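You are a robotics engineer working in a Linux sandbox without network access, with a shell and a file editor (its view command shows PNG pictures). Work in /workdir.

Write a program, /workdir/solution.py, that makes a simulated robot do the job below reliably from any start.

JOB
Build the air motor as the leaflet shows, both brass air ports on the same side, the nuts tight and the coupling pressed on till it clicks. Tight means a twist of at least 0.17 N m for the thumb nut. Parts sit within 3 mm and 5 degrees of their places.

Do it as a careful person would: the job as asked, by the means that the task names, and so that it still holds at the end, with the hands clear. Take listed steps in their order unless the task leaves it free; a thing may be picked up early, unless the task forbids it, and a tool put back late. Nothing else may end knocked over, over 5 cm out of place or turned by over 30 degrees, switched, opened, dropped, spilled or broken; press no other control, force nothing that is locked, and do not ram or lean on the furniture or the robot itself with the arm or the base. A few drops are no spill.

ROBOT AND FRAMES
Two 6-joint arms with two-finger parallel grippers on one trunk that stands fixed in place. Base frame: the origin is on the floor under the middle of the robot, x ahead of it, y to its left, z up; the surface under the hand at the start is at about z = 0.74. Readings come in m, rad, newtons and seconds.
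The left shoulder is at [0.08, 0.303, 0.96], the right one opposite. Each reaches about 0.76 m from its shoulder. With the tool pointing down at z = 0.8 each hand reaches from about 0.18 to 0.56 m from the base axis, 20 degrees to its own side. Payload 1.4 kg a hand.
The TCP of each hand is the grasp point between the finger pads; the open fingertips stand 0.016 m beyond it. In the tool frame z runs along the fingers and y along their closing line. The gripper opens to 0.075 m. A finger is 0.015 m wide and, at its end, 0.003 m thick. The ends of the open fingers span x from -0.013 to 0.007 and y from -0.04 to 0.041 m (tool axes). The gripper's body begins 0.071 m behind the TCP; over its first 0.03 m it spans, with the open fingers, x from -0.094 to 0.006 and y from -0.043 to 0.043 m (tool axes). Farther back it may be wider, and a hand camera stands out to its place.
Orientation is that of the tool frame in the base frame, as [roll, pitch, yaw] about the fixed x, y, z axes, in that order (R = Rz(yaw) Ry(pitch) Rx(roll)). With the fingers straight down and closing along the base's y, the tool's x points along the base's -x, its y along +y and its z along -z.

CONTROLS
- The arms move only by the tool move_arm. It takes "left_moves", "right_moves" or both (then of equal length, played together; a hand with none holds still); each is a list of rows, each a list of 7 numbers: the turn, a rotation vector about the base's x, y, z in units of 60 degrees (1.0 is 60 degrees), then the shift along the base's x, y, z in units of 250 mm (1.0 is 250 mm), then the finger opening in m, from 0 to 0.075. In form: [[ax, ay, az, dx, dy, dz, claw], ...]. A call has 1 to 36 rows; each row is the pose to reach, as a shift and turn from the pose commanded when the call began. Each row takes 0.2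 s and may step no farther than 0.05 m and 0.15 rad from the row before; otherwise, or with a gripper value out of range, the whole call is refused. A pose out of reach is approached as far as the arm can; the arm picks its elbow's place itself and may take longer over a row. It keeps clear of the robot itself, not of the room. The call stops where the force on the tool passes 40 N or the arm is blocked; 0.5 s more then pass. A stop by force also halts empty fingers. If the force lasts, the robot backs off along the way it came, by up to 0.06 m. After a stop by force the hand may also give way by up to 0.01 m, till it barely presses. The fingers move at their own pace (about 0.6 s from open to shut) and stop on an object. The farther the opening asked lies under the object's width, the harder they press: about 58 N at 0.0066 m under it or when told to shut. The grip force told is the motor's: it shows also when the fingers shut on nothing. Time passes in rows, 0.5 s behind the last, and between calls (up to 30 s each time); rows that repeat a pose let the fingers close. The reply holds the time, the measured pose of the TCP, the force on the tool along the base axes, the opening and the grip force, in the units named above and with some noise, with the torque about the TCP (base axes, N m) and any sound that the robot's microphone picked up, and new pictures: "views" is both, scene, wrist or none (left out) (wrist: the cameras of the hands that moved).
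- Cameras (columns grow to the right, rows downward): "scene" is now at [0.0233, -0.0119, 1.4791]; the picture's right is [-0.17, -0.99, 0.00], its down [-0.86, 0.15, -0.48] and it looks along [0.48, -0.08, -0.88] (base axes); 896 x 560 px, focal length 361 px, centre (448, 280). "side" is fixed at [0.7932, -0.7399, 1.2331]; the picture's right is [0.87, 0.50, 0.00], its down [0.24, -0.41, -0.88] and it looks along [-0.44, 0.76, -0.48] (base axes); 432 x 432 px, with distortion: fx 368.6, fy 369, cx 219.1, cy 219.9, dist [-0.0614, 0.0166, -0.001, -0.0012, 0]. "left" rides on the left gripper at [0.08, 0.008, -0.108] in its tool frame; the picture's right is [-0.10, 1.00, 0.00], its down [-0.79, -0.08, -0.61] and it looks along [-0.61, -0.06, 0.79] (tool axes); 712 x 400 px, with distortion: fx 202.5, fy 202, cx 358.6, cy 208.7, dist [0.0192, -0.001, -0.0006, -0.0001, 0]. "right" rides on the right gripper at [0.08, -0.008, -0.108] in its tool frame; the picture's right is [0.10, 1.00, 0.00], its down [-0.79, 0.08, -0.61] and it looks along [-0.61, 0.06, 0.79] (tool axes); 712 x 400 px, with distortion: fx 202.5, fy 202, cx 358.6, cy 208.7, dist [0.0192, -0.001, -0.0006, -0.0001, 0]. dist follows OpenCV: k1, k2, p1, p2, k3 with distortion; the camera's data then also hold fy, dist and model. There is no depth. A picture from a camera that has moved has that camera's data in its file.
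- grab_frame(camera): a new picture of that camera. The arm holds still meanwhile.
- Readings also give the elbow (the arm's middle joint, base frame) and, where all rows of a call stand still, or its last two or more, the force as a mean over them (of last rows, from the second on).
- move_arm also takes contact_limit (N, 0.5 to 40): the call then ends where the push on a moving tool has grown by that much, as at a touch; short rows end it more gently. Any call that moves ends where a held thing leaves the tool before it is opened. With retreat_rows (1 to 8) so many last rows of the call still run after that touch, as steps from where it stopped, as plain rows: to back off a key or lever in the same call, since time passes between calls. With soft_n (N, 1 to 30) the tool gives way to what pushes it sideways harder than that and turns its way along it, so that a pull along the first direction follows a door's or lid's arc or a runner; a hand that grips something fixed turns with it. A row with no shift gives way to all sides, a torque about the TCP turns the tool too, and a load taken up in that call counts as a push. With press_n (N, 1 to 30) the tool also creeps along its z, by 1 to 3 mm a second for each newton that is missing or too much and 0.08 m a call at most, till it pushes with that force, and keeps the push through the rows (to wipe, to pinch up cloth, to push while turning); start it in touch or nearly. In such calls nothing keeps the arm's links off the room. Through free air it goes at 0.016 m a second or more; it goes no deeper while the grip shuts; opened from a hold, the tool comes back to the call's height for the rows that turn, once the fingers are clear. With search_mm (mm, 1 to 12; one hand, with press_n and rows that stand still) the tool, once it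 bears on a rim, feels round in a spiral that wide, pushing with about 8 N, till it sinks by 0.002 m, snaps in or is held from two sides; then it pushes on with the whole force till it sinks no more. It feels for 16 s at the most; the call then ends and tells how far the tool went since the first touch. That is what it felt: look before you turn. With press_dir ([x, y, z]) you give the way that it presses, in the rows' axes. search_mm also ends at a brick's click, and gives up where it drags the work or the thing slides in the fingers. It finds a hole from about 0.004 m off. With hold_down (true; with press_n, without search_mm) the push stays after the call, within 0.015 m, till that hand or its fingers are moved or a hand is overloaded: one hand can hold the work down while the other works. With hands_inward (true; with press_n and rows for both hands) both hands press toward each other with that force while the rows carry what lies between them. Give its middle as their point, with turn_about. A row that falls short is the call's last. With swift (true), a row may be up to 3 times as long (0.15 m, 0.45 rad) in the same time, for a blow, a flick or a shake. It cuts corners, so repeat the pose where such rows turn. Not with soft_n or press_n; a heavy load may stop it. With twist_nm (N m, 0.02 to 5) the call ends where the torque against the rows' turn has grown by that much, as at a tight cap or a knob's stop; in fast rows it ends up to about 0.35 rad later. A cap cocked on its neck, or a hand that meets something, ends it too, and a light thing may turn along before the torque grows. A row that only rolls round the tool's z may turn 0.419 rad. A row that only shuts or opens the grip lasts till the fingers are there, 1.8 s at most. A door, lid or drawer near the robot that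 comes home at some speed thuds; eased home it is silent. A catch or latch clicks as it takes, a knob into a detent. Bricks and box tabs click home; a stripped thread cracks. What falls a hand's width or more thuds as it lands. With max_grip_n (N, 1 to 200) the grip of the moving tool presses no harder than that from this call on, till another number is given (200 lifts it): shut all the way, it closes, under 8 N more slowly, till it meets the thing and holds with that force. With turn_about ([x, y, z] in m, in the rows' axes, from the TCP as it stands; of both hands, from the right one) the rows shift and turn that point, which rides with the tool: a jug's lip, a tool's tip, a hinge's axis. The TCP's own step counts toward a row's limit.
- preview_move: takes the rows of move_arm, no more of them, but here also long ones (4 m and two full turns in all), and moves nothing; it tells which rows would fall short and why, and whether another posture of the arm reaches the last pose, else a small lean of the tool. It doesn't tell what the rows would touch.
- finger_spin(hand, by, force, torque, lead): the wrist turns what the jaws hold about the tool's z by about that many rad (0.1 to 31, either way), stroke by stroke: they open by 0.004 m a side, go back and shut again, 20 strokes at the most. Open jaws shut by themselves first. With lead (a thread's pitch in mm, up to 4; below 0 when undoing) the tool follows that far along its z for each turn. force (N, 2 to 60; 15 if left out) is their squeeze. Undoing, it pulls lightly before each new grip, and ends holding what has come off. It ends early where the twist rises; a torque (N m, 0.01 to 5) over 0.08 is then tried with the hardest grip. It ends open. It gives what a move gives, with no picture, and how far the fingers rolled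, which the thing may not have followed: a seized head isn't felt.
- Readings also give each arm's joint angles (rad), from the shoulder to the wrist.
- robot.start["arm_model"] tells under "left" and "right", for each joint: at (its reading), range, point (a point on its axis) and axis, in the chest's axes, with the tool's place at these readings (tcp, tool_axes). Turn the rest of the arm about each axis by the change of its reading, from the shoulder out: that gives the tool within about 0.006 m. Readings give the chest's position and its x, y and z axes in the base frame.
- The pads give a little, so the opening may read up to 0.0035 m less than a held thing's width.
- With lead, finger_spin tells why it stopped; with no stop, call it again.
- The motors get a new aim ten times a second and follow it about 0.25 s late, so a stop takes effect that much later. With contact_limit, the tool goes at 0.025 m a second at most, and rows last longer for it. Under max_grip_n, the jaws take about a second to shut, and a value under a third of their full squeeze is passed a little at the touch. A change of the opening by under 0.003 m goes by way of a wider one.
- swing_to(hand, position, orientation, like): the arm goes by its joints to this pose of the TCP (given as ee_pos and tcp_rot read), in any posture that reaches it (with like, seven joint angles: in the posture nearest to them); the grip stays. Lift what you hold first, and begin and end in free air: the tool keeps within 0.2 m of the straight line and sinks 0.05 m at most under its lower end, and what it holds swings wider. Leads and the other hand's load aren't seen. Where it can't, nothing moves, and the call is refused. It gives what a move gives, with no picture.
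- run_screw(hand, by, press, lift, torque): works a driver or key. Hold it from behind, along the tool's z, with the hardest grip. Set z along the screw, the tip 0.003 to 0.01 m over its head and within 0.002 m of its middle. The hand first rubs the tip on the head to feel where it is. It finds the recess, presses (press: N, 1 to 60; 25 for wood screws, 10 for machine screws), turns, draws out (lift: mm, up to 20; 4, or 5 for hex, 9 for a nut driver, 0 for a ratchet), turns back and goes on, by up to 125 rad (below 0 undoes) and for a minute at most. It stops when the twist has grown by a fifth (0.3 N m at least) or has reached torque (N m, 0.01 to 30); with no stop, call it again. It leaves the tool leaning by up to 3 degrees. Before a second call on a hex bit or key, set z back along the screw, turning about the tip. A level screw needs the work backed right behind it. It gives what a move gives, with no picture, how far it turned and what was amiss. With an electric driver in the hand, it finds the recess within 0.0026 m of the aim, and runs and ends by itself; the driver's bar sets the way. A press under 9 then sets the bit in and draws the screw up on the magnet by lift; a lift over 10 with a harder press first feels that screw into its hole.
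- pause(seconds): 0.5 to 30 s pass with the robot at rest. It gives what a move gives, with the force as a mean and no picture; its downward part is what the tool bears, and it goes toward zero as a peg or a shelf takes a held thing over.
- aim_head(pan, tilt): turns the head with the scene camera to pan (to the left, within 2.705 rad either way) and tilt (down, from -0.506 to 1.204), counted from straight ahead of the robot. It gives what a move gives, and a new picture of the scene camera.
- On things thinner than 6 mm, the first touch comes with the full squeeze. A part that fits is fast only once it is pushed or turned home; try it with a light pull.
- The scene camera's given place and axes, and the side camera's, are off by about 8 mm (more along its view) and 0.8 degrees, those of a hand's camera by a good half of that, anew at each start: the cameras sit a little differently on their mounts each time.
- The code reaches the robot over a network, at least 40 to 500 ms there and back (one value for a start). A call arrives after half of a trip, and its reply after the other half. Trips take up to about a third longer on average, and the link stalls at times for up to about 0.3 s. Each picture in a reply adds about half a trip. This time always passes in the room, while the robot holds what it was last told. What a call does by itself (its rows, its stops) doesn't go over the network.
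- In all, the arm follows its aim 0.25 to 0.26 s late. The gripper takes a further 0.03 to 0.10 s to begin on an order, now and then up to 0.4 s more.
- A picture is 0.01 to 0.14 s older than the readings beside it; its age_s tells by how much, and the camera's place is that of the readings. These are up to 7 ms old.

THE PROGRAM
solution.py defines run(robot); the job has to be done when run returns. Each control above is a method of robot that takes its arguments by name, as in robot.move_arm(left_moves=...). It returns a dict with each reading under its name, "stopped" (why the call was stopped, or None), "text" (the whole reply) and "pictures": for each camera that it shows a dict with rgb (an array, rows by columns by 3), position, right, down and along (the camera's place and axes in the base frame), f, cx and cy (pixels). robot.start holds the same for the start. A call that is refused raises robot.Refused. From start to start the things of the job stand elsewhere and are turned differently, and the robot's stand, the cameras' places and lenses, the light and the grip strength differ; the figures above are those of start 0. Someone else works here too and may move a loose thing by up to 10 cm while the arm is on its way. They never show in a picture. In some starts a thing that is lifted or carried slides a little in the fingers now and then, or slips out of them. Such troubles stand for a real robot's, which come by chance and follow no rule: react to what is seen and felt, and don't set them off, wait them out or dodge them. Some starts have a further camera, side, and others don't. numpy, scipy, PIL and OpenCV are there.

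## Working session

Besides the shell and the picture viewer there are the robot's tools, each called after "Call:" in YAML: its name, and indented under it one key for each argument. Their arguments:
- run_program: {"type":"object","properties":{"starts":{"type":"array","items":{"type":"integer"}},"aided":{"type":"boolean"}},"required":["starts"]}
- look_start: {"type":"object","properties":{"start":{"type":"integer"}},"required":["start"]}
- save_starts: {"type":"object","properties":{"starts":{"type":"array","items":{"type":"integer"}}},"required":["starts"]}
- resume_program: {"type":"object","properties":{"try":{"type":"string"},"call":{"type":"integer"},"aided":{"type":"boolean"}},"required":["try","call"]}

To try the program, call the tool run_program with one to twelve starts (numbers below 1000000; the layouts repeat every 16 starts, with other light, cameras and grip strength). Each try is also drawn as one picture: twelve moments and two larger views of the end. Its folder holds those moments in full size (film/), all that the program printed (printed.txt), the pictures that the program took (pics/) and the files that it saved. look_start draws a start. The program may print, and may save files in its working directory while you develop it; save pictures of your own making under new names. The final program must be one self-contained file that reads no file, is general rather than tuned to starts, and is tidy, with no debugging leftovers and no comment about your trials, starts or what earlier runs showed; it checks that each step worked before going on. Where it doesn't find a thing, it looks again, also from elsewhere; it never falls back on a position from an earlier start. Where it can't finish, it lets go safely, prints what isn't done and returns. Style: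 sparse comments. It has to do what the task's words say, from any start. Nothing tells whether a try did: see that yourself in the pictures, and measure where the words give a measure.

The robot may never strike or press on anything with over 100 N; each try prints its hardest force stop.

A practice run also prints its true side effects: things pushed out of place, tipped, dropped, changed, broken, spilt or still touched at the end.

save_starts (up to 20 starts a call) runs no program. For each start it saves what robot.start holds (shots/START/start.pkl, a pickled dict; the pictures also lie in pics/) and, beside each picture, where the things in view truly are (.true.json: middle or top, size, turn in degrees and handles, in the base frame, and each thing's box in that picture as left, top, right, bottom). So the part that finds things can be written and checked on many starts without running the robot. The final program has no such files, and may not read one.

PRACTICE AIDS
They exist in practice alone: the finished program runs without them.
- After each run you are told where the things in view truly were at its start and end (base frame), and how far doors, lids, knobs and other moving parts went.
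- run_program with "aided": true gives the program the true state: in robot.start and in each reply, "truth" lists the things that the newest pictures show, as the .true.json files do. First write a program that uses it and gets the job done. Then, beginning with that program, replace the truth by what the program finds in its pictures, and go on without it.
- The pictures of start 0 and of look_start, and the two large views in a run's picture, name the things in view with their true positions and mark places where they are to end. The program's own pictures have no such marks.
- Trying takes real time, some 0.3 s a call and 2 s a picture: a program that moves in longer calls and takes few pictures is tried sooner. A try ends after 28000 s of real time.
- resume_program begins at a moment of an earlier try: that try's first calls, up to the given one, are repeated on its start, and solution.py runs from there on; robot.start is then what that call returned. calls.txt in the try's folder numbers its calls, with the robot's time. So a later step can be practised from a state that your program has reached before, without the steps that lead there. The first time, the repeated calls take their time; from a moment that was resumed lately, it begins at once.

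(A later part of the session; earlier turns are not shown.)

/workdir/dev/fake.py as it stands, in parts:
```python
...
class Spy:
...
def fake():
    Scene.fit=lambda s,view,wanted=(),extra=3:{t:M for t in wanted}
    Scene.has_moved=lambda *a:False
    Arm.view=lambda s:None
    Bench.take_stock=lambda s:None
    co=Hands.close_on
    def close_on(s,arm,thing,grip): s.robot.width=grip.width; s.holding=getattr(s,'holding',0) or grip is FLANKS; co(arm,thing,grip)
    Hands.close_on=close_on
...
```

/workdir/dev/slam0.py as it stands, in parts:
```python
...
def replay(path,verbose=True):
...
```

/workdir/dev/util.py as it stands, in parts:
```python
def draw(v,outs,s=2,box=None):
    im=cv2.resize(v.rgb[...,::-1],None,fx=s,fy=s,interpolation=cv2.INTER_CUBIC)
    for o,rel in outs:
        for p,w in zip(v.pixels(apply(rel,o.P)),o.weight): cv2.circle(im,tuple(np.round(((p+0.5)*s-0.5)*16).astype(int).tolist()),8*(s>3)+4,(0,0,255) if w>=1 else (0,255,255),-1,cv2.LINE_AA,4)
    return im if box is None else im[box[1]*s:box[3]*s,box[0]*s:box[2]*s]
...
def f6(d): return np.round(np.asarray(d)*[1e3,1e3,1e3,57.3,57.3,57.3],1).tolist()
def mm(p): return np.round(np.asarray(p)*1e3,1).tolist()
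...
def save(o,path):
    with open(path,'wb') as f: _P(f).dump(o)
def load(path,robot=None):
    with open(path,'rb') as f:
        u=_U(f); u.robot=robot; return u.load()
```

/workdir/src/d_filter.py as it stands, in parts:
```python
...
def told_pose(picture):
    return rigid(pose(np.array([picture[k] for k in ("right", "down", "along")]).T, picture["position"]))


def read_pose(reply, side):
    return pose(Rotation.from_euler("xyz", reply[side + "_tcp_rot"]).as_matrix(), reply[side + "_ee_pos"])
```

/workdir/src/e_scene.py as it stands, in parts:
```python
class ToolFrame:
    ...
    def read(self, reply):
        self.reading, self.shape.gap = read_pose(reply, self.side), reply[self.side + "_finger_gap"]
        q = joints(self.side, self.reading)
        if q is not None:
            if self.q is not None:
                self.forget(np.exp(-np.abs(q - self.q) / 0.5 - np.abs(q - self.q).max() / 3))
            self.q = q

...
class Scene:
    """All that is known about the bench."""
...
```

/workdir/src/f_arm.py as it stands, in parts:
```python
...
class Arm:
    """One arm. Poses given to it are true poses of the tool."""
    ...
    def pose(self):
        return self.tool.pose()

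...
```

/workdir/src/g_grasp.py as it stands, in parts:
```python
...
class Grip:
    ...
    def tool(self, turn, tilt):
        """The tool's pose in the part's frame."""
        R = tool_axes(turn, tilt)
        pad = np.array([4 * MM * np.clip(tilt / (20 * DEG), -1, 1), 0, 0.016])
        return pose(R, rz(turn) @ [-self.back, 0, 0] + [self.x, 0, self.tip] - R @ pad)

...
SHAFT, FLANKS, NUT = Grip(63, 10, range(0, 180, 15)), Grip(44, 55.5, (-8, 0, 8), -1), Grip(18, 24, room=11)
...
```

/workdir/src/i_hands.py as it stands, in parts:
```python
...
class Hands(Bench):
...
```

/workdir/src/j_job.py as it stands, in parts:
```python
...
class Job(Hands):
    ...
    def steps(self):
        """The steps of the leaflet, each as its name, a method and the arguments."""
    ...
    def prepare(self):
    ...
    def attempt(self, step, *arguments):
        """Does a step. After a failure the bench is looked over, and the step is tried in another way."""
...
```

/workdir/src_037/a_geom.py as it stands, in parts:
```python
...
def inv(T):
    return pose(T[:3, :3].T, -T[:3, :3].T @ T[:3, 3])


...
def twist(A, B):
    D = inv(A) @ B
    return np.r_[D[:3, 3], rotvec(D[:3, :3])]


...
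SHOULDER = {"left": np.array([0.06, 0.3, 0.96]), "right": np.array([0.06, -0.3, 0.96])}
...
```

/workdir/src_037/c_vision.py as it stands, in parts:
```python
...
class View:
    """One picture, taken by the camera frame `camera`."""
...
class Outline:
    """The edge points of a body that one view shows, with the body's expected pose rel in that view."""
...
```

View /workdir/w/a.png

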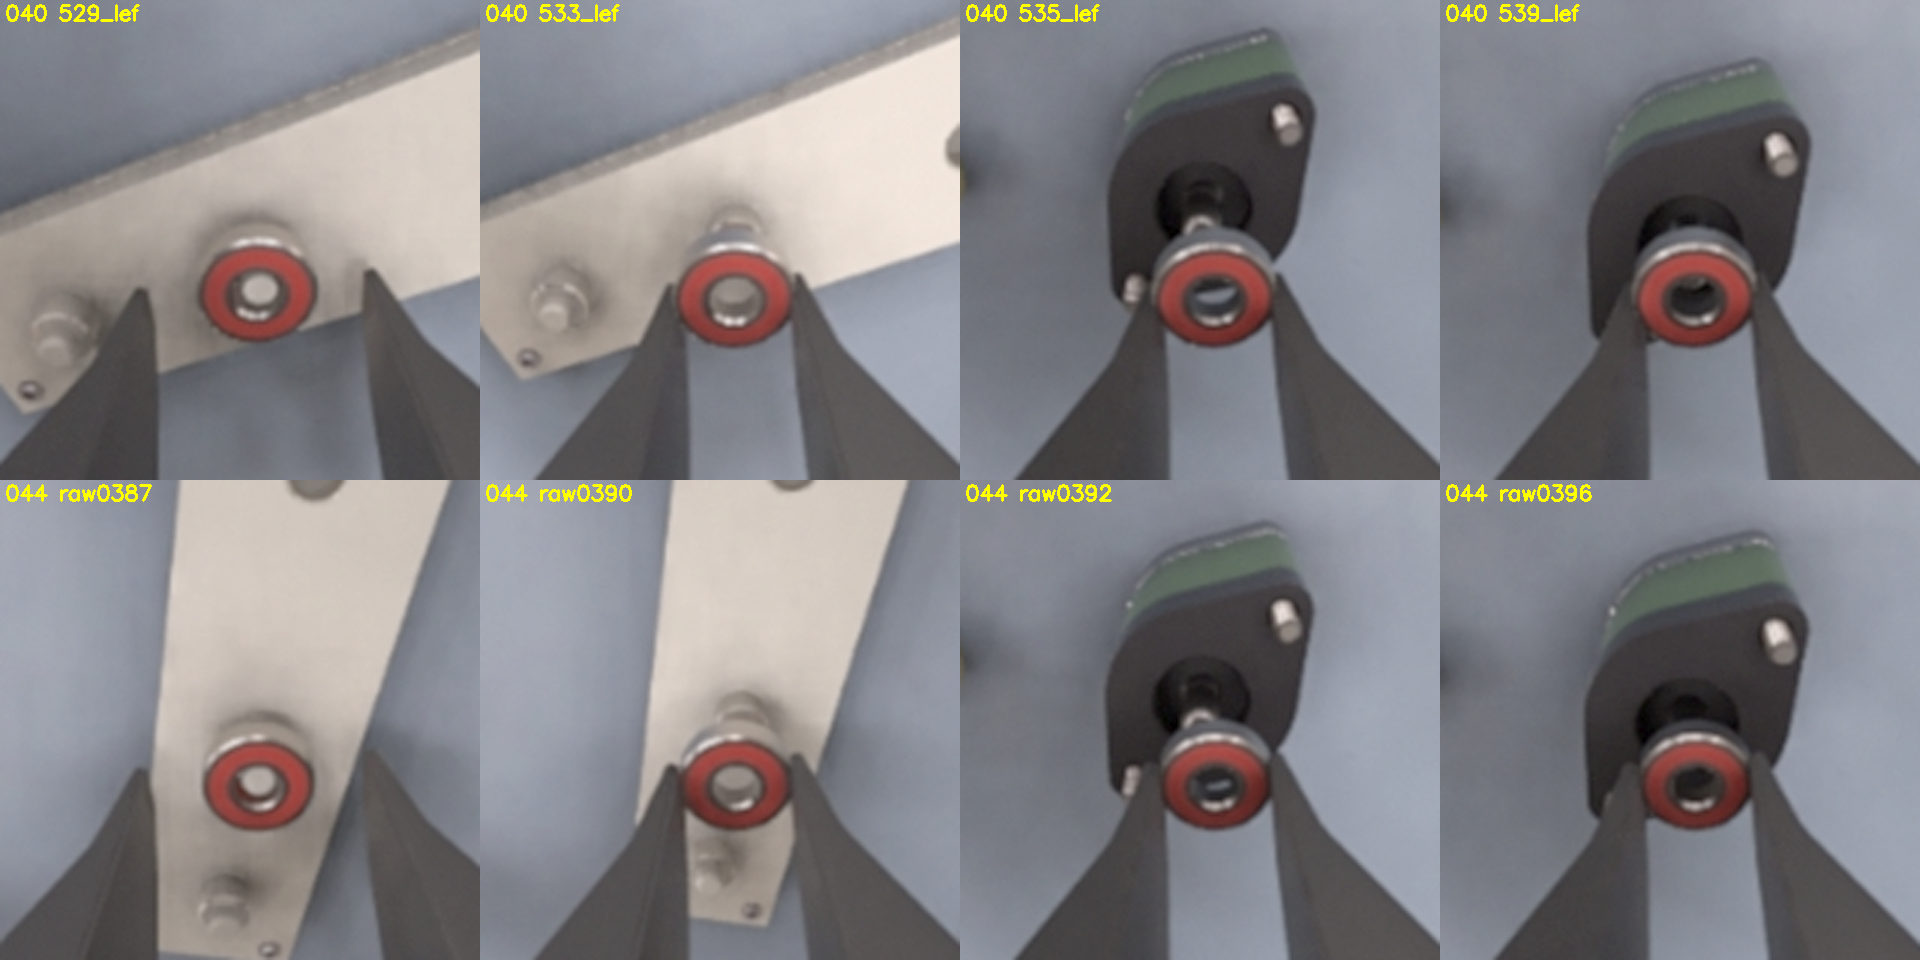

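```bash
cd /workdir && cat dev/fake.py dev/util.py; cat runs/040_start212/pics/004_scene.json; cat src/c_vision.py
```

```text
# offline kinematic stand-in: python3 dev/fake.py RUN/ckN.pkl ...
exec(open('/workdir/dev/common.py').read())
import traceback
LOG=[]
def note(*w): LOG.append(' '.join(map(str,w)))
def state(arm): return ''
class Spy:
    class Refused(Exception): pass
    def __init__(s): s.t=0; s.n=0; s.width=0.02; s.tq=0
    def move_arm(s,**kw):
        s.n+=1
        for arm in s.job.arms:
            rows=kw.get(arm.side+'_moves')
            if not rows: continue
            assert len(rows)<=36; last=np.zeros(7)
            for r in np.array(rows):
                assert norm(r[3:6]-last[3:6])*0.25<=0.05 and norm(rotvec(rot(r[:3]*60*DEG)@rot(last[:3]*60*DEG).T))<=0.15*(3 if kw.get('swift') else 1) and 0<=r[6]<=0.075,(r,last); last=r
            T=pose(rot(last[:3]*60*DEG)@arm.command[:3,:3],arm.command[:3,3]+last[3:6]*0.25); s.t+=0.2*len(rows)+0.6
            q=joints(arm.side,T)
            if q is not None and arm.load:
                Tt=arm.tool.true_pose(q); force=arm.load*Tt[2,:3]; point=apply(arm.held.rel,arm.held.shape.middle)
                T=forward(arm.side,q-jacobian(arm.side,q).T@np.r_[force,np.cross(point,force)]/STIFFNESS)
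            s.r[arm.side+'_ee_pos']=T[:3,3]; s.r[arm.side+'_tcp_rot']=Rotation.from_matrix(T[:3,:3]).as_euler('xyz')
            s.r[arm.side+'_finger_gap']=last[6] or s.width; s.r[arm.side+'_torque']=[0,0,0.6]
        s.r['stopped']='twist' if 'twist_nm' in kw and s.job.holding else None; s.r['text']='snap'
        return dict(s.r)
    def pause(s,**kw): return dict(s.r)
    def swing_to(s,hand,position,orientation): s.r[hand+'_ee_pos']=np.array(position); s.r[hand+'_tcp_rot']=np.array(orientation); return dict(s.r)
def upgrade(job):
    job.base=job.scene.all('base')[0]; job.sought=None
    for a in job.arms: a.adrift=False; a.failures=[]
    for t in job.scene.things: t.parent=t.parent or job.world
    W=job.scene.walls; job.scene.walls=leaning_box(W[W[:,2]<TABLE+0.001,:2])
class M: merit=1; share=1
def fake():
    Scene.fit=lambda s,view,wanted=(),extra=3:{t:M for t in wanted}
    Scene.has_moved=lambda *a:False
    Arm.view=lambda s:None
    Bench.take_stock=lambda s:None
    co=Hands.close_on
    def close_on(s,arm,thing,grip): s.robot.width=grip.width; s.holding=getattr(s,'holding',0) or grip is FLANKS; co(arm,thing,grip)
    Hands.close_on=close_on
fake(); TRIES=1
def play(job,tag,verbose=False):
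    upgrade(job); R=job.robot; R.job=job; R.r={}; job.holding=False
    for a in job.arms: R.r.update({k:v for k,v in a.reply.items() if k.startswith(a.side)})
    LOG.clear(); t0=time.time(); name='site'
    try:
        job.choose_site()
        for name,*step in job.steps(): note('STEP',name); job.attempt(*step)
        job.clear_hands(); res='ok'
    except Exception as e:
        res='FAILED %s: %r'%(name,e)
        if not isinstance(e,Trouble) or verbose: traceback.print_exc()
    picks=[l.split() for l in LOG if l.startswith('PICK')]
    print(tag,res,'%.0fs cpu, %.0fs, %d calls'%(time.time()-t0,R.t,R.n),mm(job.site[:2,3]),' '.join('%s%s%.0f'%(p[1][:2],p[2][0].upper(),180-float(p[10])) for p in picks),'relays',LOG.count('RELAY'),flush=True)
    if verbose: print('\n'.join(l for l in LOG if not l.startswith('  ')))
    return res
if __name__=='__main__':
    for p in sys.argv[1:]:
        if p!='-v': play(load(p,Spy()),p.split('/')[-2],'-v' in sys.argv)
def draw(v,outs,s=2,box=None):
    im=cv2.resize(v.rgb[...,::-1],None,fx=s,fy=s,interpolation=cv2.INTER_CUBIC)
    for o,rel in outs:
        for p,w in zip(v.pixels(apply(rel,o.P)),o.weight): cv2.circle(im,tuple(np.round(((p+0.5)*s-0.5)*16).astype(int).tolist()),8*(s>3)+4,(0,0,255) if w>=1 else (0,255,255),-1,cv2.LINE_AA,4)
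    return im if box is None else im[box[1]*s:box[3]*s,box[0]*s:box[2]*s]
def truth(r):
    T={}
    for t in r['truth']: T.setdefault(t['name'].split()[-1],[]).append(t)
    return T
def f6(d): return np.round(np.asarray(d)*[1e3,1e3,1e3,57.3,57.3,57.3],1).tolist()
def mm(p): return np.round(np.asarray(p)*1e3,1).tolist()
def show(T): return '%s yaw %.1f lean %.1f'%(mm(T[:3,3]),heading(T)/DEG,lean(T)/DEG)
class Fx:
    def __init__(s,T,shape=None,name=''): s.T=T; s.shape=shape; s.name=name
    def pose(s): return s.T
import pickle,io,time,json,os
class _P(pickle.Pickler):
    def persistent_id(s,o):
        if isinstance(o,Shape): return 'shape:'+[k for k,v in SHAPES.items() if v is o][0]
        if type(o).__name__=='Spy': return 'robot:'
        if isinstance(o,type) and globals().get(o.__name__) is o and o.__module__==Scene.__module__: return 'class:'+o.__name__
        if isinstance(o,View): o.maps={}; o.__dict__.pop('oriented',None); o.__dict__.pop('tone',None)
class _U(pickle.Unpickler):
    robot=None
    def persistent_load(s,p):
        k,n=p.split(':'); return SHAPES[n] if k=='shape' else globals()[n] if k=='class' else s.robot
def save(o,path):
    with open(path,'wb') as f: _P(f).dump(o)
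def load(path,robot=None):
    with open(path,'rb') as f:
        u=_U(f); u.robot=robot; return u.load()
{"position": [0.0292, -0.0001, 1.4839], "right": [-0.0007, -1.0, 0.0], "down": [-0.8423, 0.0006, -0.539], "along": [0.539, -0.0004, -0.8423], "f": 446.3, "cx": 448.0, "cy": 280.0, "age_s": 0.045}# ---------------------------------------------------------------- pictures

HUES = {"green": (-128, 30, 0.12), "yellow": (-78, 20, 0.22), "orange": (-40, 20, 0.2),
        "red": (-3, 20, 0.2), "blue": (127, 28, 0.36)}


class View:
    """One picture, taken by the camera frame `camera`."""

    def __init__(self, picture, camera):
        self.camera, self.rgb = camera, picture["rgb"]
        self.f = np.array([picture["f"], picture.get("fy", picture["f"])])
        self.c = np.array([picture["cx"], picture["cy"]]) - 0.4
        self.k = np.array(picture.get("dist", np.zeros(5)), float)
        self.size = np.array(self.rgb.shape[1::-1])
        ycc = cv2.cvtColor(self.rgb, cv2.COLOR_RGB2YCrCb).astype(np.float32) * np.float32([1, 1.3, 1.3])
        self.image = cv2.GaussianBlur(ycc, (0, 0), 0.5)
        self.maps = {}

    def pixels(self, C):
        p = np.clip(C[..., :2] / np.maximum(C[..., 2:], 1e-3), -3, 3)
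        x, y = p[..., 0], p[..., 1]
        r = x * x + y * y
        k1, k2, p1, p2, _ = self.k
        g = 1 + k1 * r + k2 * r * r
        return self.c + self.f * np.stack([x * g + 2 * p1 * x * y + p2 * (r + 2 * x * x),
                                           y * g + p1 * (r + 2 * y * y) + 2 * p2 * x * y], -1)

    def project(self, P):
        return self.pixels(apply(inv(self.camera.pose()), P))

    def within(self, uv, border=3):
        return (uv > border).all(-1) & (uv < self.size - 1 - border).all(-1)

    def on_plane(self, uv, z):
        """Where the rays of these pixels meet the level z."""
        uv = np.asarray(uv, float)
        ray = np.concatenate([(uv - self.c) / self.f, np.ones(uv.shape[:-1] + (1,))], -1)
        for _ in range(4):
            ray[..., :2] += (uv - self.pixels(ray)) / self.f
        T = self.camera.pose()
        ray = ray @ T[:3, :3].T
        return T[:3, 3] + ray * ((z - T[2, 3]) / np.minimum(ray[..., 2:], -1e-3))

    def sample(self, image, uv, how=cv2.INTER_LINEAR):
        uv = np.atleast_2d(uv).astype(np.float32)
        return cv2.remap(image, uv[..., 0], uv[..., 1], how, borderMode=cv2.BORDER_REPLICATE)

    def colour(self, name):
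        """How much each pixel looks like that material, judged against the bench's own colour."""
        if not self.maps:
            log = np.log(cv2.GaussianBlur(self.rgb.astype(np.float32), (0, 0), 0.6) + 10)
            tone = np.dstack([log[..., 0] - log[..., 1], log[..., 2] - log[..., 1], log[..., 1]])
            uv = np.mgrid[4:self.size[0]:6, 4:self.size[1]:6].reshape(2, -1).T
            P, t = self.on_plane(uv, TABLE), tone[uv[:, 1], uv[:, 0]]
            t = t[(P[:, 0] > 0.2) & (P[:, 0] < 0.75) & (np.abs(P[:, 1]) < 0.55) & (t[:, 2] > np.log(60))]
            t = t[(t[:, 1] - t[:, 0] < 0.6) & (t[:, 1] - t[:, 0] > np.quantile(t[:, 1] - t[:, 0], 0.7) - 0.08)] \
                if len(t) > 50 else t
            bench = np.median(t, 0) if len(t) > 50 else np.array([-0.1, 0.14, np.log(140)])
            a, b, light = np.moveaxis(tone - bench.astype(np.float32), 2, 0)
            self.tone = a, b, light
            hue, strength = np.degrees(np.arctan2(b + 0.13, a - 0.1)), np.hypot(b + 0.13, a - 0.1)
            for key, (middle, width, least) in HUES.items():
                self.maps[key] = (ramp(np.abs(wrap(hue - middle, 360)), width * 1.2, width * 0.7)
                                  * ramp(strength, least * 0.7, least * 1.3))
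            plain = ramp(sum(self.maps.values()), 0.6, 0.1)
            grey = ramp(a - b, 0.06, 0.15) * plain
            self.maps["brass"] = ramp(np.abs(wrap(hue + 72, 360)), 36, 26) * ramp(strength, 0.13, 0.25)
            self.maps["bench"] = ramp(a - b, 0.16, 0.1)
            self.maps["dark"] = ramp(light, -0.55, -0.85) * plain
            self.maps["white"] = grey * ramp(light, 0.08, 0.25)
            self.maps["grey"] = grey * (1 - self.maps["dark"])
            self.maps["metal"] = self.maps["grey"] * (1 - 0.7 * self.maps["white"])
        return self.maps[name].astype(np.float32)

    def responses(self):
        """Edge strength for eight directions of the edge's normal, blurred for the coarse search."""
        if not hasattr(self, "oriented"):
            image = cv2.GaussianBlur(self.image, (0, 0), 0.7)
            gx, gy = cv2.Sobel(image, -1, 1, 0, scale=1 / 8), cv2.Sobel(image, -1, 0, 1, scale=1 / 8)
            xx, xy, yy = ((u * v) @ np.ones(3, np.float32) for u, v in ((gx, gx), (gx, gy), (gy, gy)))
            maps = []
            for a in np.arange(8) * np.pi / 4:
                m = np.maximum(np.float32(np.cos(a)) * (xx - yy) + np.float32(2 * np.sin(a)) * xy, 0) / (xx + yy + 9)
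                m = m * m
                maps.append(cv2.GaussianBlur(m - 0.5 * cv2.blur(m, (13, 13)), (0, 0), 0.9))
            self.oriented = np.pad(np.array(maps), ((0, 0), (PAD, PAD), (PAD, PAD)))
        return self.oriented

    def edges_near(self, uv, normal, sigma):
        """Offset along the normal, and strength, of the likeliest edge at each point."""
        reach = np.ceil(2.5 * sigma + 1)
        t = np.arange(-reach - 0.5, reach + 0.51, 0.5)
        line, along = uv[:, None] + normal[:, None] * t[:, None], (normal[:, ::-1] * [1, -1])[:, None]
        profile = sum(self.sample(self.image, line + k * along, cv2.INTER_CUBIC) for k in (-0.8, 0, 0.8)) / 3
        g = norm(profile[:, 2:] - profile[:, :-2])
        t, mid = t[2:-2], g[:, 1:-1]
        score = ((mid >= g[:, :-2]) & (mid > g[:, 2:])) * np.sqrt(mid) * np.exp(-0.5 * (t / sigma) ** 2)
        k, i = score.argmax(1), np.arange(len(uv))
        a, b, c = g[i, k], g[i, k + 1], g[i, k + 2]
        offset = t[k] + np.clip(0.25 * (a - c) / np.minimum(a - 2 * b + c, -1e-6), -0.3, 0.3)
        return offset, np.where(score.max(1) > 0, b, 0)


PAD = 64


class Outline:
    """The edge points of a body that one view shows, with the body's expected pose rel in that view."""

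    def __init__(self, view, body, others, where=None):
        self.view, self.body, shape = view, body, body.shape
        camera, T = view.camera.pose(), body.pose() if where is None else where
        self.rel, eye = inv(camera) @ T, apply(inv(T), camera[:3, 3])
        e = shape.edges(eye)
        if isinstance(shape, Shape):
            e = e[~shape.blocks(e[:, 10:], eye)]
        total = e[:, 9].sum() + 1e-9
        C = apply(self.rel, e[:, :3])
        e = e[(C[:, 2] > 0.02) & view.within(view.pixels(C))]
        for other in others:
            if other is not body and len(e):
                U = inv(other.pose()) @ T
                a, b = apply(U, shape.middle) - other.shape.middle, apply(U, eye) - other.shape.middle
                nearest = a + (b - a) * np.clip(a @ (a - b) / ((b - a) @ (b - a)), 0, 1)
                if norm(nearest) < shape.span + other.shape.span:
                    e = e[~other.shape.blocks(apply(U, e[:, 10:]), apply(U, eye))]
        self.P, self.tangent, self.out, self.weight = e[:, :3], e[:, 3:6], e[:, 6:9], e[:, 9]
        self.seen = self.weight.sum() / total
        self.size = self.linear(self.rel)[3].sum() if len(e) else 0

    def linear(self, rel):
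        """Pixels, edge normals, their change with the body's pose, and weights."""
        C = apply(rel, self.P)
        uv = self.view.pixels(C)
        D = (self.view.pixels(C[:, None] + 1e-5 * rel[:3, :3].T) - uv[:, None]) / 1e-5
        t = np.einsum("nji,nj->ni", D, self.tangent)
        normal = unit(t[:, ::-1] * [1, -1])
        g = np.einsum("nji,ni->nj", D, normal)
        sign = np.where((g * self.out).sum(1) < 0, -1, 1)[:, None]
        weight = self.weight * np.minimum(1, norm(t) * 0.8 * MM) * self.view.within(uv)
        return uv, normal * sign, np.c_[g, np.cross(self.P, g)] * sign, weight

    def measure(self, rel, sigma):
        """Information matrix and vector on the pose at rel, and the share of edges found there."""
        uv, normal, J, weight = self.linear(rel)
        offset, strength = self.view.edges_near(uv, normal, sigma)
        clear = strength ** 2 / (strength ** 2 + 20)
        share = (weight * clear / (1 + (offset / 0.9) ** 4)).sum() / (weight.sum() + 1e-9)
        w = weight * clear / (1 + (offset / (0.6 * sigma)) ** 2) ** 1.5 / 0.8 ** 2
        # Blur makes a thing look a little fatter or thinner; that unknown is taken out.
        J = np.c_[J, self.weight >= 1]
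        H, b = J.T @ (J * w[:, None]), J.T @ (w * offset)
        k = H[:6, 6] / (H[6, 6] + 1 / 0.2 ** 2)
        return H[:6, :6] - np.outer(k, H[6, :6]), b[:6] - k * b[6], share

    def settle(self, rel, prior, sigmas):
        """The best pose near rel, given the inverse covariance around the expected pose."""
        for sigma in sigmas:
            H, b, share = self.measure(rel, sigma)
            rel = nudge(rel, np.linalg.solve(H + prior, b - prior @ twist(self.rel, rel)))
        return rel, share

    def tint(self, rel, reach=0):
        """How well the body's colour fills its outline, for each shift up to reach pixels."""
        shape = self.body.shape
        if shape.colour is None:
            return np.zeros((2 * reach + 1, 2 * reach + 1), np.float32)
        polygons = [self.view.pixels(apply(rel, blob)) for blob in shape.blobs]
        uv = np.vstack(polygons)
        lo = np.clip(uv.min(0) - 6, 0, self.view.size - 2).astype(int)
        hi = np.clip(uv.max(0) + 7, lo + 1, self.view.size).astype(int)
        mask = np.zeros((hi - lo)[::-1], np.uint8)
        for p in polygons:
            cv2.fillConvexPoly(mask, cv2.convexHull(np.round((p - lo) * 8).astype(np.int32)), 1, shift=3)
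        ring = cv2.dilate(mask, np.ones((9, 9), np.uint8)) - cv2.dilate(mask, np.ones((3, 3), np.uint8))
        kernel = mask / (mask.sum() + 1.0) - 0.7 * ring / (ring.sum() + 1.0)
        area = np.pad(self.view.colour(shape.colour), reach)[lo[1]:hi[1] + 2 * reach, lo[0]:hi[0] + 2 * reach]
        return cv2.matchTemplate(area, kernel.astype(np.float32), cv2.TM_CCORR)

    def search(self, cov, keep=3):
        """Likely poses within the covariance, as (score, pose), by sliding the outline over the picture."""
        uv, normal, J, weight = self.linear(self.rel)
        centre = np.average(self.P, 0, weight + 1e-9)
        at = self.view.pixels(apply(self.rel, centre))
        G = np.array([self.view.pixels(apply(nudge(self.rel, d), centre)) - at for d in np.eye(6) * 1e-5]).T / 1e-5
        S = G @ cov @ G.T + 0.3 * np.eye(2)
        K = cov @ G.T @ np.linalg.inv(S)
        root = np.linalg.cholesky(cov - K @ G @ cov + 1e-12 * np.eye(6))
        size, ways = np.linalg.eigh((J @ root).T @ (J @ root * weight[:, None]) / (weight.sum() + 1e-9))
        steps = [np.linspace(-2, 2, 2 * n + 1) * (n > 0)
                 for n in np.minimum(np.sqrt(np.maximum(size, 0)) * 2 / 1.6, [0, 0, 0, 1, 2, 5]).astype(int)]
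        trials = np.array(np.meshgrid(*steps)).reshape(6, -1).T
        trials = trials[np.argsort(norm(trials))[:45]]
        reach = int(np.clip(3 * np.sqrt(np.linalg.eigvalsh(S)[1]), 2, PAD - 1))
        shifts = np.moveaxis(np.mgrid[-reach:reach + 1, -reach:reach + 1][::-1], 0, 2)
        ground = 0.5 * self.tint(self.rel, reach) - 0.012 * np.einsum("...i,ij,...j", shifts, np.linalg.inv(S), shifts)
        pick = np.searchsorted(np.cumsum(weight), (np.arange(110) + 0.5) / 110 * weight.sum())
        pick = np.minimum(pick, len(weight) - 1)
        ways_of = np.round(np.arctan2(normal[pick, 1], normal[pick, 0]) / (np.pi / 8)).astype(int) % 8
        maps, found = self.view.responses(), []
        for trial in trials:
            d = root @ ways @ trial
            p = self.view.pixels(apply(nudge(self.rel, d), self.P[pick]))
            p = np.round(np.clip(p, 0, self.view.size - 1)).astype(int) + PAD - reach
            score = sum(maps[k, y:y + 2 * reach + 1, x:x + 2 * reach + 1] for k, (x, y) in zip(ways_of, p))
            score = 1.6 * score / len(pick) + ground - 0.008 * trial @ trial
            i = np.unravel_index(score.argmax(), score.shape)
            found.append((score[i], d, shifts[i]))
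        best = []
        for score, d, shift in sorted(found, key=lambda f: -f[0])[:keep]:
            move = K @ shift
            for _ in range(2):
                move += K @ (at + shift - self.view.pixels(apply(nudge(self.rel, d + move), centre)))
            best.append((score, nudge(self.rel, d + move)))
        return best
```

Call:
save_starts:
  starts: [208,209,210,211,212,213,214,215,216,217,218,219]

```text
shots/208: start.pkl, pics/000_scene.true.json, pics/000_right.true.json, pics/000_left.true.json, pics/000_side.true.json
shots/209: start.pkl, pics/000_scene.true.json, pics/000_right.true.json, pics/000_left.true.json, pics/000_side.true.json
shots/210: start.pkl, pics/000_scene.true.json, pics/000_right.true.json, pics/000_left.true.json, pics/000_side.true.json
shots/211: start.pkl, pics/000_scene.true.json, pics/000_right.true.json, pics/000_left.true.json, pics/000_side.true.json
shots/212: start.pkl, pics/000_scene.true.json, pics/000_right.true.json, pics/000_left.true.json, pics/000_side.true.json
shots/213: start.pkl, pics/000_scene.true.json, pics/000_right.true.json, pics/000_left.true.json, pics/000_side.true.json
shots/214: start.pkl, pics/000_scene.true.json, pics/000_right.true.json, pics/000_left.true.json, pics/000_side.true.json
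shots/215: start.pkl, pics/000_scene.true.json, pics/000_right.true.json, pics/000_left.true.json, pics/000_side.true.json
shots/216: start.pkl, pics/000_scene.true.json, pics/000_right.true.json, pics/000_left.true.json, pics/000_side.true.json
shots/217: start.pkl, pics/000_scene.true.json, pics/000_right.true.json, pics/000_left.true.json, pics/000_side.true.json
shots/218: start.pkl, pics/000_scene.true.json, pics/000_right.true.json, pics/000_left.true.json, pics/000_side.true.json
shots/219: start.pkl, pics/000_scene.true.json, pics/000_right.true.json, pics/000_left.true.json, pics/000_side.true.json
```

```bash
cd /workdir && cat dev/common.py && cat > dev/replay.py <<'EOF'
# replays the pictures of a clean run through src/: python3 dev/replay.py 040_start212 [last picture]
exec(open('/workdir/dev/fake.py').read().split("def upgrade")[0])
import glob
RUN='/workdir/runs/'+sys.argv[1]; LAST=int(sys.argv[2]) if len(sys.argv)>2 else 9999; OUT=RUN+'/rp'; os.makedirs(OUT,exist_ok=True)
START=pickle.load(open('/workdir/shots/%s/start.pkl'%RUN.split('start')[-1],'rb'))
PICS=[p[:-4] for p in sorted(glob.glob(RUN+'/pics/*.png'),key=lambda p:int(os.path.basename(p).split('_')[0])) if not os.path.basename(p).startswith('000')]
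MOUNT={s:inv(read_pose(START,s))@told_pose(START['pictures'][s]) for s in SHOULDER}
class End(BaseException): pass
N=0
def note(*w): print('%4d'%N,*w,flush=True)
def nextpic(cam):
    global N
    while 1:
        if not PICS: raise End('no more pictures')
        p=PICS.pop(0); N=int(os.path.basename(p).split('_')[0])
        if N>LAST: raise End('last')
        if p.endswith(cam): break
        note('DIVERGED: skipped',os.path.basename(p),'wanted',cam)
    d=json.load(open(p+'.json')); d['rgb']=cv2.imread(p+'.png')[...,::-1].copy(); return d
R=Spy(); R.start=START; R.r={k:v for k,v in START.items() if k.startswith(('left_','right_'))}
Spy.aim_head=lambda s,**kw:{'pictures':{'scene':nextpic('scene')}}
def view(arm):
    d=nextpic(arm.side); T=told_pose(d)@inv(MOUNT[arm.side]); r=dict(R.r)
    r[arm.side+'_ee_pos']=T[:3,3]; r[arm.side+'_tcp_rot']=Rotation.from_matrix(T[:3,:3]).as_euler('xyz'); arm.tool.read(r)
    return View(d,arm.camera)
Arm.view=view
_co=Hands.close_on
def close_on(s,arm,thing,grip): s.robot.width=grip.width-0.001; s.holding=s.holding or grip is FLANKS; _co(arm,thing,grip)
Hands.close_on=close_on
_fit=Scene.fit
def spyfit(s,view,wanted=(),extra=3):
    save((s,view,wanted,dict(extra=extra)),OUT+'/v%04d.pkl'%N)
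    before=view.camera.pose(); rel={t:inv(before)@t.pose() for t in wanted}; found=_fit(s,view,wanted,extra); after=view.camera.pose()
    outs=[Outline(view,t,s.things+s.tools) for t in dict.fromkeys([*found,*wanted])]
    note('  look',getattr(view.camera.parent,'side','head')[0],' '.join('%s%s %.2f/%.2f/%.0f'%(t.name[:4],'*'*(t in wanted),m.share,m.tint,m.surprise) for t,m in found.items()),'MISS' if set(wanted)-set(found) else '',*[t.name for t in wanted if t not in found],
         *['| d%s %s at %s'%(t.name[:3],f6(twist(rel[t],inv(after)@t.pose())),mm(t.pose()[:3,3])) for t in wanted[:1]])
    cv2.imwrite(OUT+'/o%04d.jpg'%N,draw(view,[(o,o.rel) for o in outs if len(o.P)]),[1,90])
    return found
Scene.fit=spyfit
job=Job(R); R.job=job; job.holding=False
try:
    job.prepare(); save(job,OUT+'/ck%d.pkl'%N)
    for name,*step in job.steps(): note('STEP',name); job.attempt(*step); save(job,OUT+'/ck%d.pkl'%N)
except End as e: print('END',e)
EOF
ls shots/212; timeout 550 python3 dev/replay.py 040_start212 160 2>&1 | cut -c1-240
```

```text
import sys,pickle,json,glob,time,os
import numpy as np
np.set_printoptions(precision=3,suppress=True,linewidth=170)
for f in sorted(glob.glob('/workdir/src/*.py')): exec(compile(open(f).read(),f,'exec'))
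exec(compile(open('/workdir/dev/util.py').read(),'util','exec'))
def moves(run):
    f=open(sorted(glob.glob('/workdir/runs/%s*/moves.pkl'%run),key=len)[0],'rb'); M={}
    try:
        while 1: m=pickle.load(f); M[m['n']]=m
    except EOFError: return M
pics
start.pkl
   4   look h cyli* 0.96/0.73/2 plat* 0.74/0.86/0 bear* 0.91/0.56/0 bear* 0.88/0.58/1 base* 0.86/0.67/0 nut* 0.90/0.74/0 nut* 0.89/0.78/0 coup* 0.92/0.56/0 roto* 0.87/0.37/0 vane* 0.81/0.33/0 bear* 0.90/0.60/0  | dcyl [-0.9, -6.1, 13.5, 0.7
   7   look l cyli* 0.81/0.81/4 plat 0.64/0.86/3 nut 0.88/0.84/0 roto 0.67/0.42/5 base 0.88/0.36/7  | dcyl [22.0, -2.2, 6.9, 6.3, -4.1, -1.4] at [371.6, 152.4, 740.1]
  11   look r plat 0.51/0.84/9 bear 0.75/0.41/12 MISS nut | dnut [-18.3, -9.3, -4.8, -0.9, 6.5, -0.0] at [438.5, -261.6, 740.0]
  11   FOUND nut [438.5, -261.6, 740.0] yaw 0.0 lean 0.0 -> [445.0, -250.7, 740.0] yaw -0.2 lean 0.3 1.10
  11   look r nut* 0.71/0.84/1  | dnut [0.1, -0.0, -0.0, -0.0, -0.2, -0.0] at [444.9, -250.9, 740.0]
  14   look r nut* 0.76/0.65/3 plat 0.79/0.65/4 bear 0.65/0.07/1  | dnut [3.5, 1.5, -4.0, 0.8, -0.8, 0.2] at [445.9, -251.8, 740.0]
  16   look r plat 0.53/0.92/3 MISS vane rack | dvan [-1.3, -2.6, -2.2, -0.0, 0.2, 0.0] at [524.3, -220.3, 740.0]
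  16   FOUND vane rack [524.3, -220.3, 740.0] yaw 0.1 lean 0.1 -> [532.2, -203.6, 739.9] yaw 2.9 lean 0.2 0.93
  16   look r vane* 0.67/0.53/0  | dvan [0.5, -0.1, -0.7, 0.1, 0.1, 0.2] at [532.7, -203.8, 739.9]
  19   look r plat 0.60/0.65/3 nut 0.54/0.86/5 MISS vane rack | dvan [2.7, 1.6, -1.1, 0.3, -0.7, 0.1] at [532.0, -204.5, 739.9]
  19   FOUND vane rack [532.0, -204.5, 739.9] yaw 2.8 lean 0.2 -> [526.9, -205.5, 740.0] yaw 2.4 lean 1.6 1.00
  19   look r vane* 0.92/0.39/5  | dvan [0.1, 0.1, 0.9, -0.1, -0.6, 0.0] at [526.5, -205.8, 740.0]
  22   look r nut 0.68/0.82/6 vane* 0.72/0.50/32  | dvan [1.3, 3.9, 1.6, -0.0, -1.3, 0.3] at [526.7, -205.7, 740.1]
  22   look r  MISS vane vane vane vane | dvan [0.0, 0.0, 0.0, 0.0, 0.0, 0.0] at [523.5, -278.9, 746.2]
  25   look r nut 0.79/0.91/11 nut* 0.74/0.79/16  | dnut [-3.0, 9.6, 2.0, 0.4, -0.2, 0.9] at [268.1, -70.5, 740.0]
  29   look l base* 0.69/0.67/3 plat 0.42/0.81/5 vane 0.75/0.52/2 vane 0.80/0.62/1  | dbas [-5.2, 3.6, 1.3, 0.5, 0.3, -0.0] at [551.1, 19.5, 740.0]
  31   look l base* 0.76/0.54/9 bear 0.87/0.42/1 coup 0.87/0.64/1 roto 0.77/0.11/1 bear 0.68/0.43/1  | dbas [2.7, 5.0, 0.5, 0.2, -0.6, -0.0] at [551.9, 18.9, 740.0]
  31   FLIP base -30.01195758315651
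  34   look l bear 0.74/0.54/3 base 0.87/0.50/7 bear 0.57/0.60/8 plat 0.51/0.94/10 bear* 0.80/0.48/11  | dbea [-4.0, 3.2, -0.4, 0.4, 0.2, 0.1] at [530.0, 199.6, 740.0]
  34   look l bear* 0.81/0.48/2  | dbea [-0.1, 0.0, 0.3, 0.0, -0.0, -0.0] at [529.9, 199.6, 740.0]
  36   look l cyli 0.80/0.97/14 bear 0.88/0.40/8 base 0.84/0.39/6 coup* 0.83/0.58/14  | dcou [2.5, 4.7, 2.9, 0.0, -0.5, -0.0] at [413.0, 347.5, 740.0]
  39   look l bear 0.71/0.51/7 bear 0.53/0.52/2 plat 0.53/0.94/2 base 0.82/0.49/3 
  39   look l bear* 0.73/0.51/0  | dbea [0.1, -0.4, -0.6, -1.2, 2.8, 0.0] at [530.3, 144.2, 764.6]
  41   look l bear 0.71/0.48/2 roto 0.82/0.24/4 coup 0.85/0.61/2 bear 0.82/0.33/5 
  41   look l bear* 0.76/0.47/0  | dbea [0.1, -0.1, 0.1, -4.7, 0.1, 0.0] at [528.8, 144.7, 766.5]
  41   bearing [528.8, 144.7, 766.5] yaw 0.0 lean 4.7
  44   look l bear 0.69/0.51/0 bear 0.61/0.60/7 base 0.84/0.49/7 plat 0.47/0.94/0 bear 0.71/0.47/3 
  44   look l bear* 0.65/0.59/1  | dbea [-0.1, -0.8, 0.3, -4.8, 0.3, 0.0] at [533.6, 193.6, 759.1]
  46   look l bear 0.71/0.53/13 roto 0.76/0.29/9 coup 0.80/0.61/4 bear 0.84/0.21/8 
  46   look l bear* 0.74/0.51/0  | dbea [0.0, 0.2, -0.2, -0.3, -1.8, -0.0] at [529.9, 194.1, 765.0]
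  46   bearing [529.9, 194.1, 765.0] yaw 0.0 lean 4.6
  49 STEP placing the base
  49 PICK base right 1.24 [547.4, 17.6, 760.0] yaw -127.7 lean 141.8 [343.6, -5.6, 760.1] yaw -57.0 lean 142.0
  52   MOVED base base [-1.9, 15.1, 6.3, -0.3, -1.5, 0.8] 0.84 > 0.36
  52   look r cyli 0.56/0.88/22 MISS base | dbas [-5.0, 8.5, -1.6, 0.1, 0.2, 0.8] at [551.8, 23.2, 740.0]
  55   look r cyli 0.46/0.79/2 MISS base | dbas [-0.5, 0.3, 0.4, -0.0, 0.0, 0.1] at [551.7, 23.1, 740.0]
  55 TROUBLE Trouble('the base is not where it was') 
  60 DIVERGED: skipped 060_right wanted scene
  63 DIVERGED: skipped 063_right wanted scene
  66 DIVERGED: skipped 066_right wanted scene
  70 DIVERGED: skipped 070_right wanted scene
  74 DIVERGED: skipped 074_right wanted scene
  77 DIVERGED: skipped 077_right wanted scene
  80 DIVERGED: skipped 080_right wanted scene
  87 DIVERGED: skipped 087_right wanted scene
  91 DIVERGED: skipped 091_left wanted scene
  95 DIVERGED: skipped 095_left wanted scene
  99 DIVERGED: skipped 099_left wanted scene
 102 DIVERGED: skipped 102_left wanted scene
 107 DIVERGED: skipped 107_left wanted scene
 110 DIVERGED: skipped 110_left wanted scene
 115 DIVERGED: skipped 115_left wanted scene
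 118 DIVERGED: skipped 118_left wanted scene
 120 DIVERGED: skipped 120_left wanted scene
 125 DIVERGED: skipped 125_left wanted scene
 135 DIVERGED: skipped 135_left wanted scene
 143 DIVERGED: skipped 143_left wanted scene
 145 DIVERGED: skipped 145_left wanted scene
 147 DIVERGED: skipped 147_left wanted scene
 153   look h plat* 0.72/0.88/0 bear* 0.54/0.00/0 bear* 0.85/0.57/1 coup* 0.90/0.56/0 nut* 0.88/0.79/0 roto* 0.89/0.38/0 bear 0.90/0.67/0 vane* 0.88/0.58/0 vane* 0.90/0.54/0 vane* 0.92/0.44/0 vane* 0.93/0.46/0 MISS cylinder nut base | dcyl 
 153   FOUND cylinder [371.9, 156.0, 740.0] yaw -72.0 lean 0.5 -> [324.0, 214.9, 740.0] yaw -67.9 lean 0.1 1.27
 153   look h cyli* 0.95/0.70/0  | dcyl [-0.0, -0.0, 0.1, -0.0, 0.0, -0.4] at [324.0, 214.9, 740.0]
 155   FOUND cylinder [324.0, 214.9, 740.0] yaw -68.2 lean 0.1 -> [323.5, 218.6, 739.4] yaw -68.7 lean 0.4 1.20
 155   look l cyli* 0.84/0.83/0  | dcyl [0.2, 0.2, -0.4, 0.0, -0.0, -0.0] at [323.7, 218.6, 739.4]
 157   look l cyli* 0.85/0.83/1 plat 0.70/0.80/7 nut 0.86/0.81/2 coup 0.83/0.62/2 roto 0.75/0.34/3 bear 0.76/0.32/0  | dcyl [0.0, 0.5, -0.1, 0.1, 0.2, 0.2] at [324.4, 215.7, 739.4]
 157   FOUND nut [447.2, -248.5, 740.0] yaw -0.2 lean 0.3 -> [439.1, -255.0, 740.0] yaw -0.0 lean 0.0 1.27 1.02
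 157   look h nut* 0.89/0.76/0  | dnut [0.0, 0.0, -0.0, 0.0, -0.0, -0.0] at [439.1, -255.0, 740.0]
END last
```

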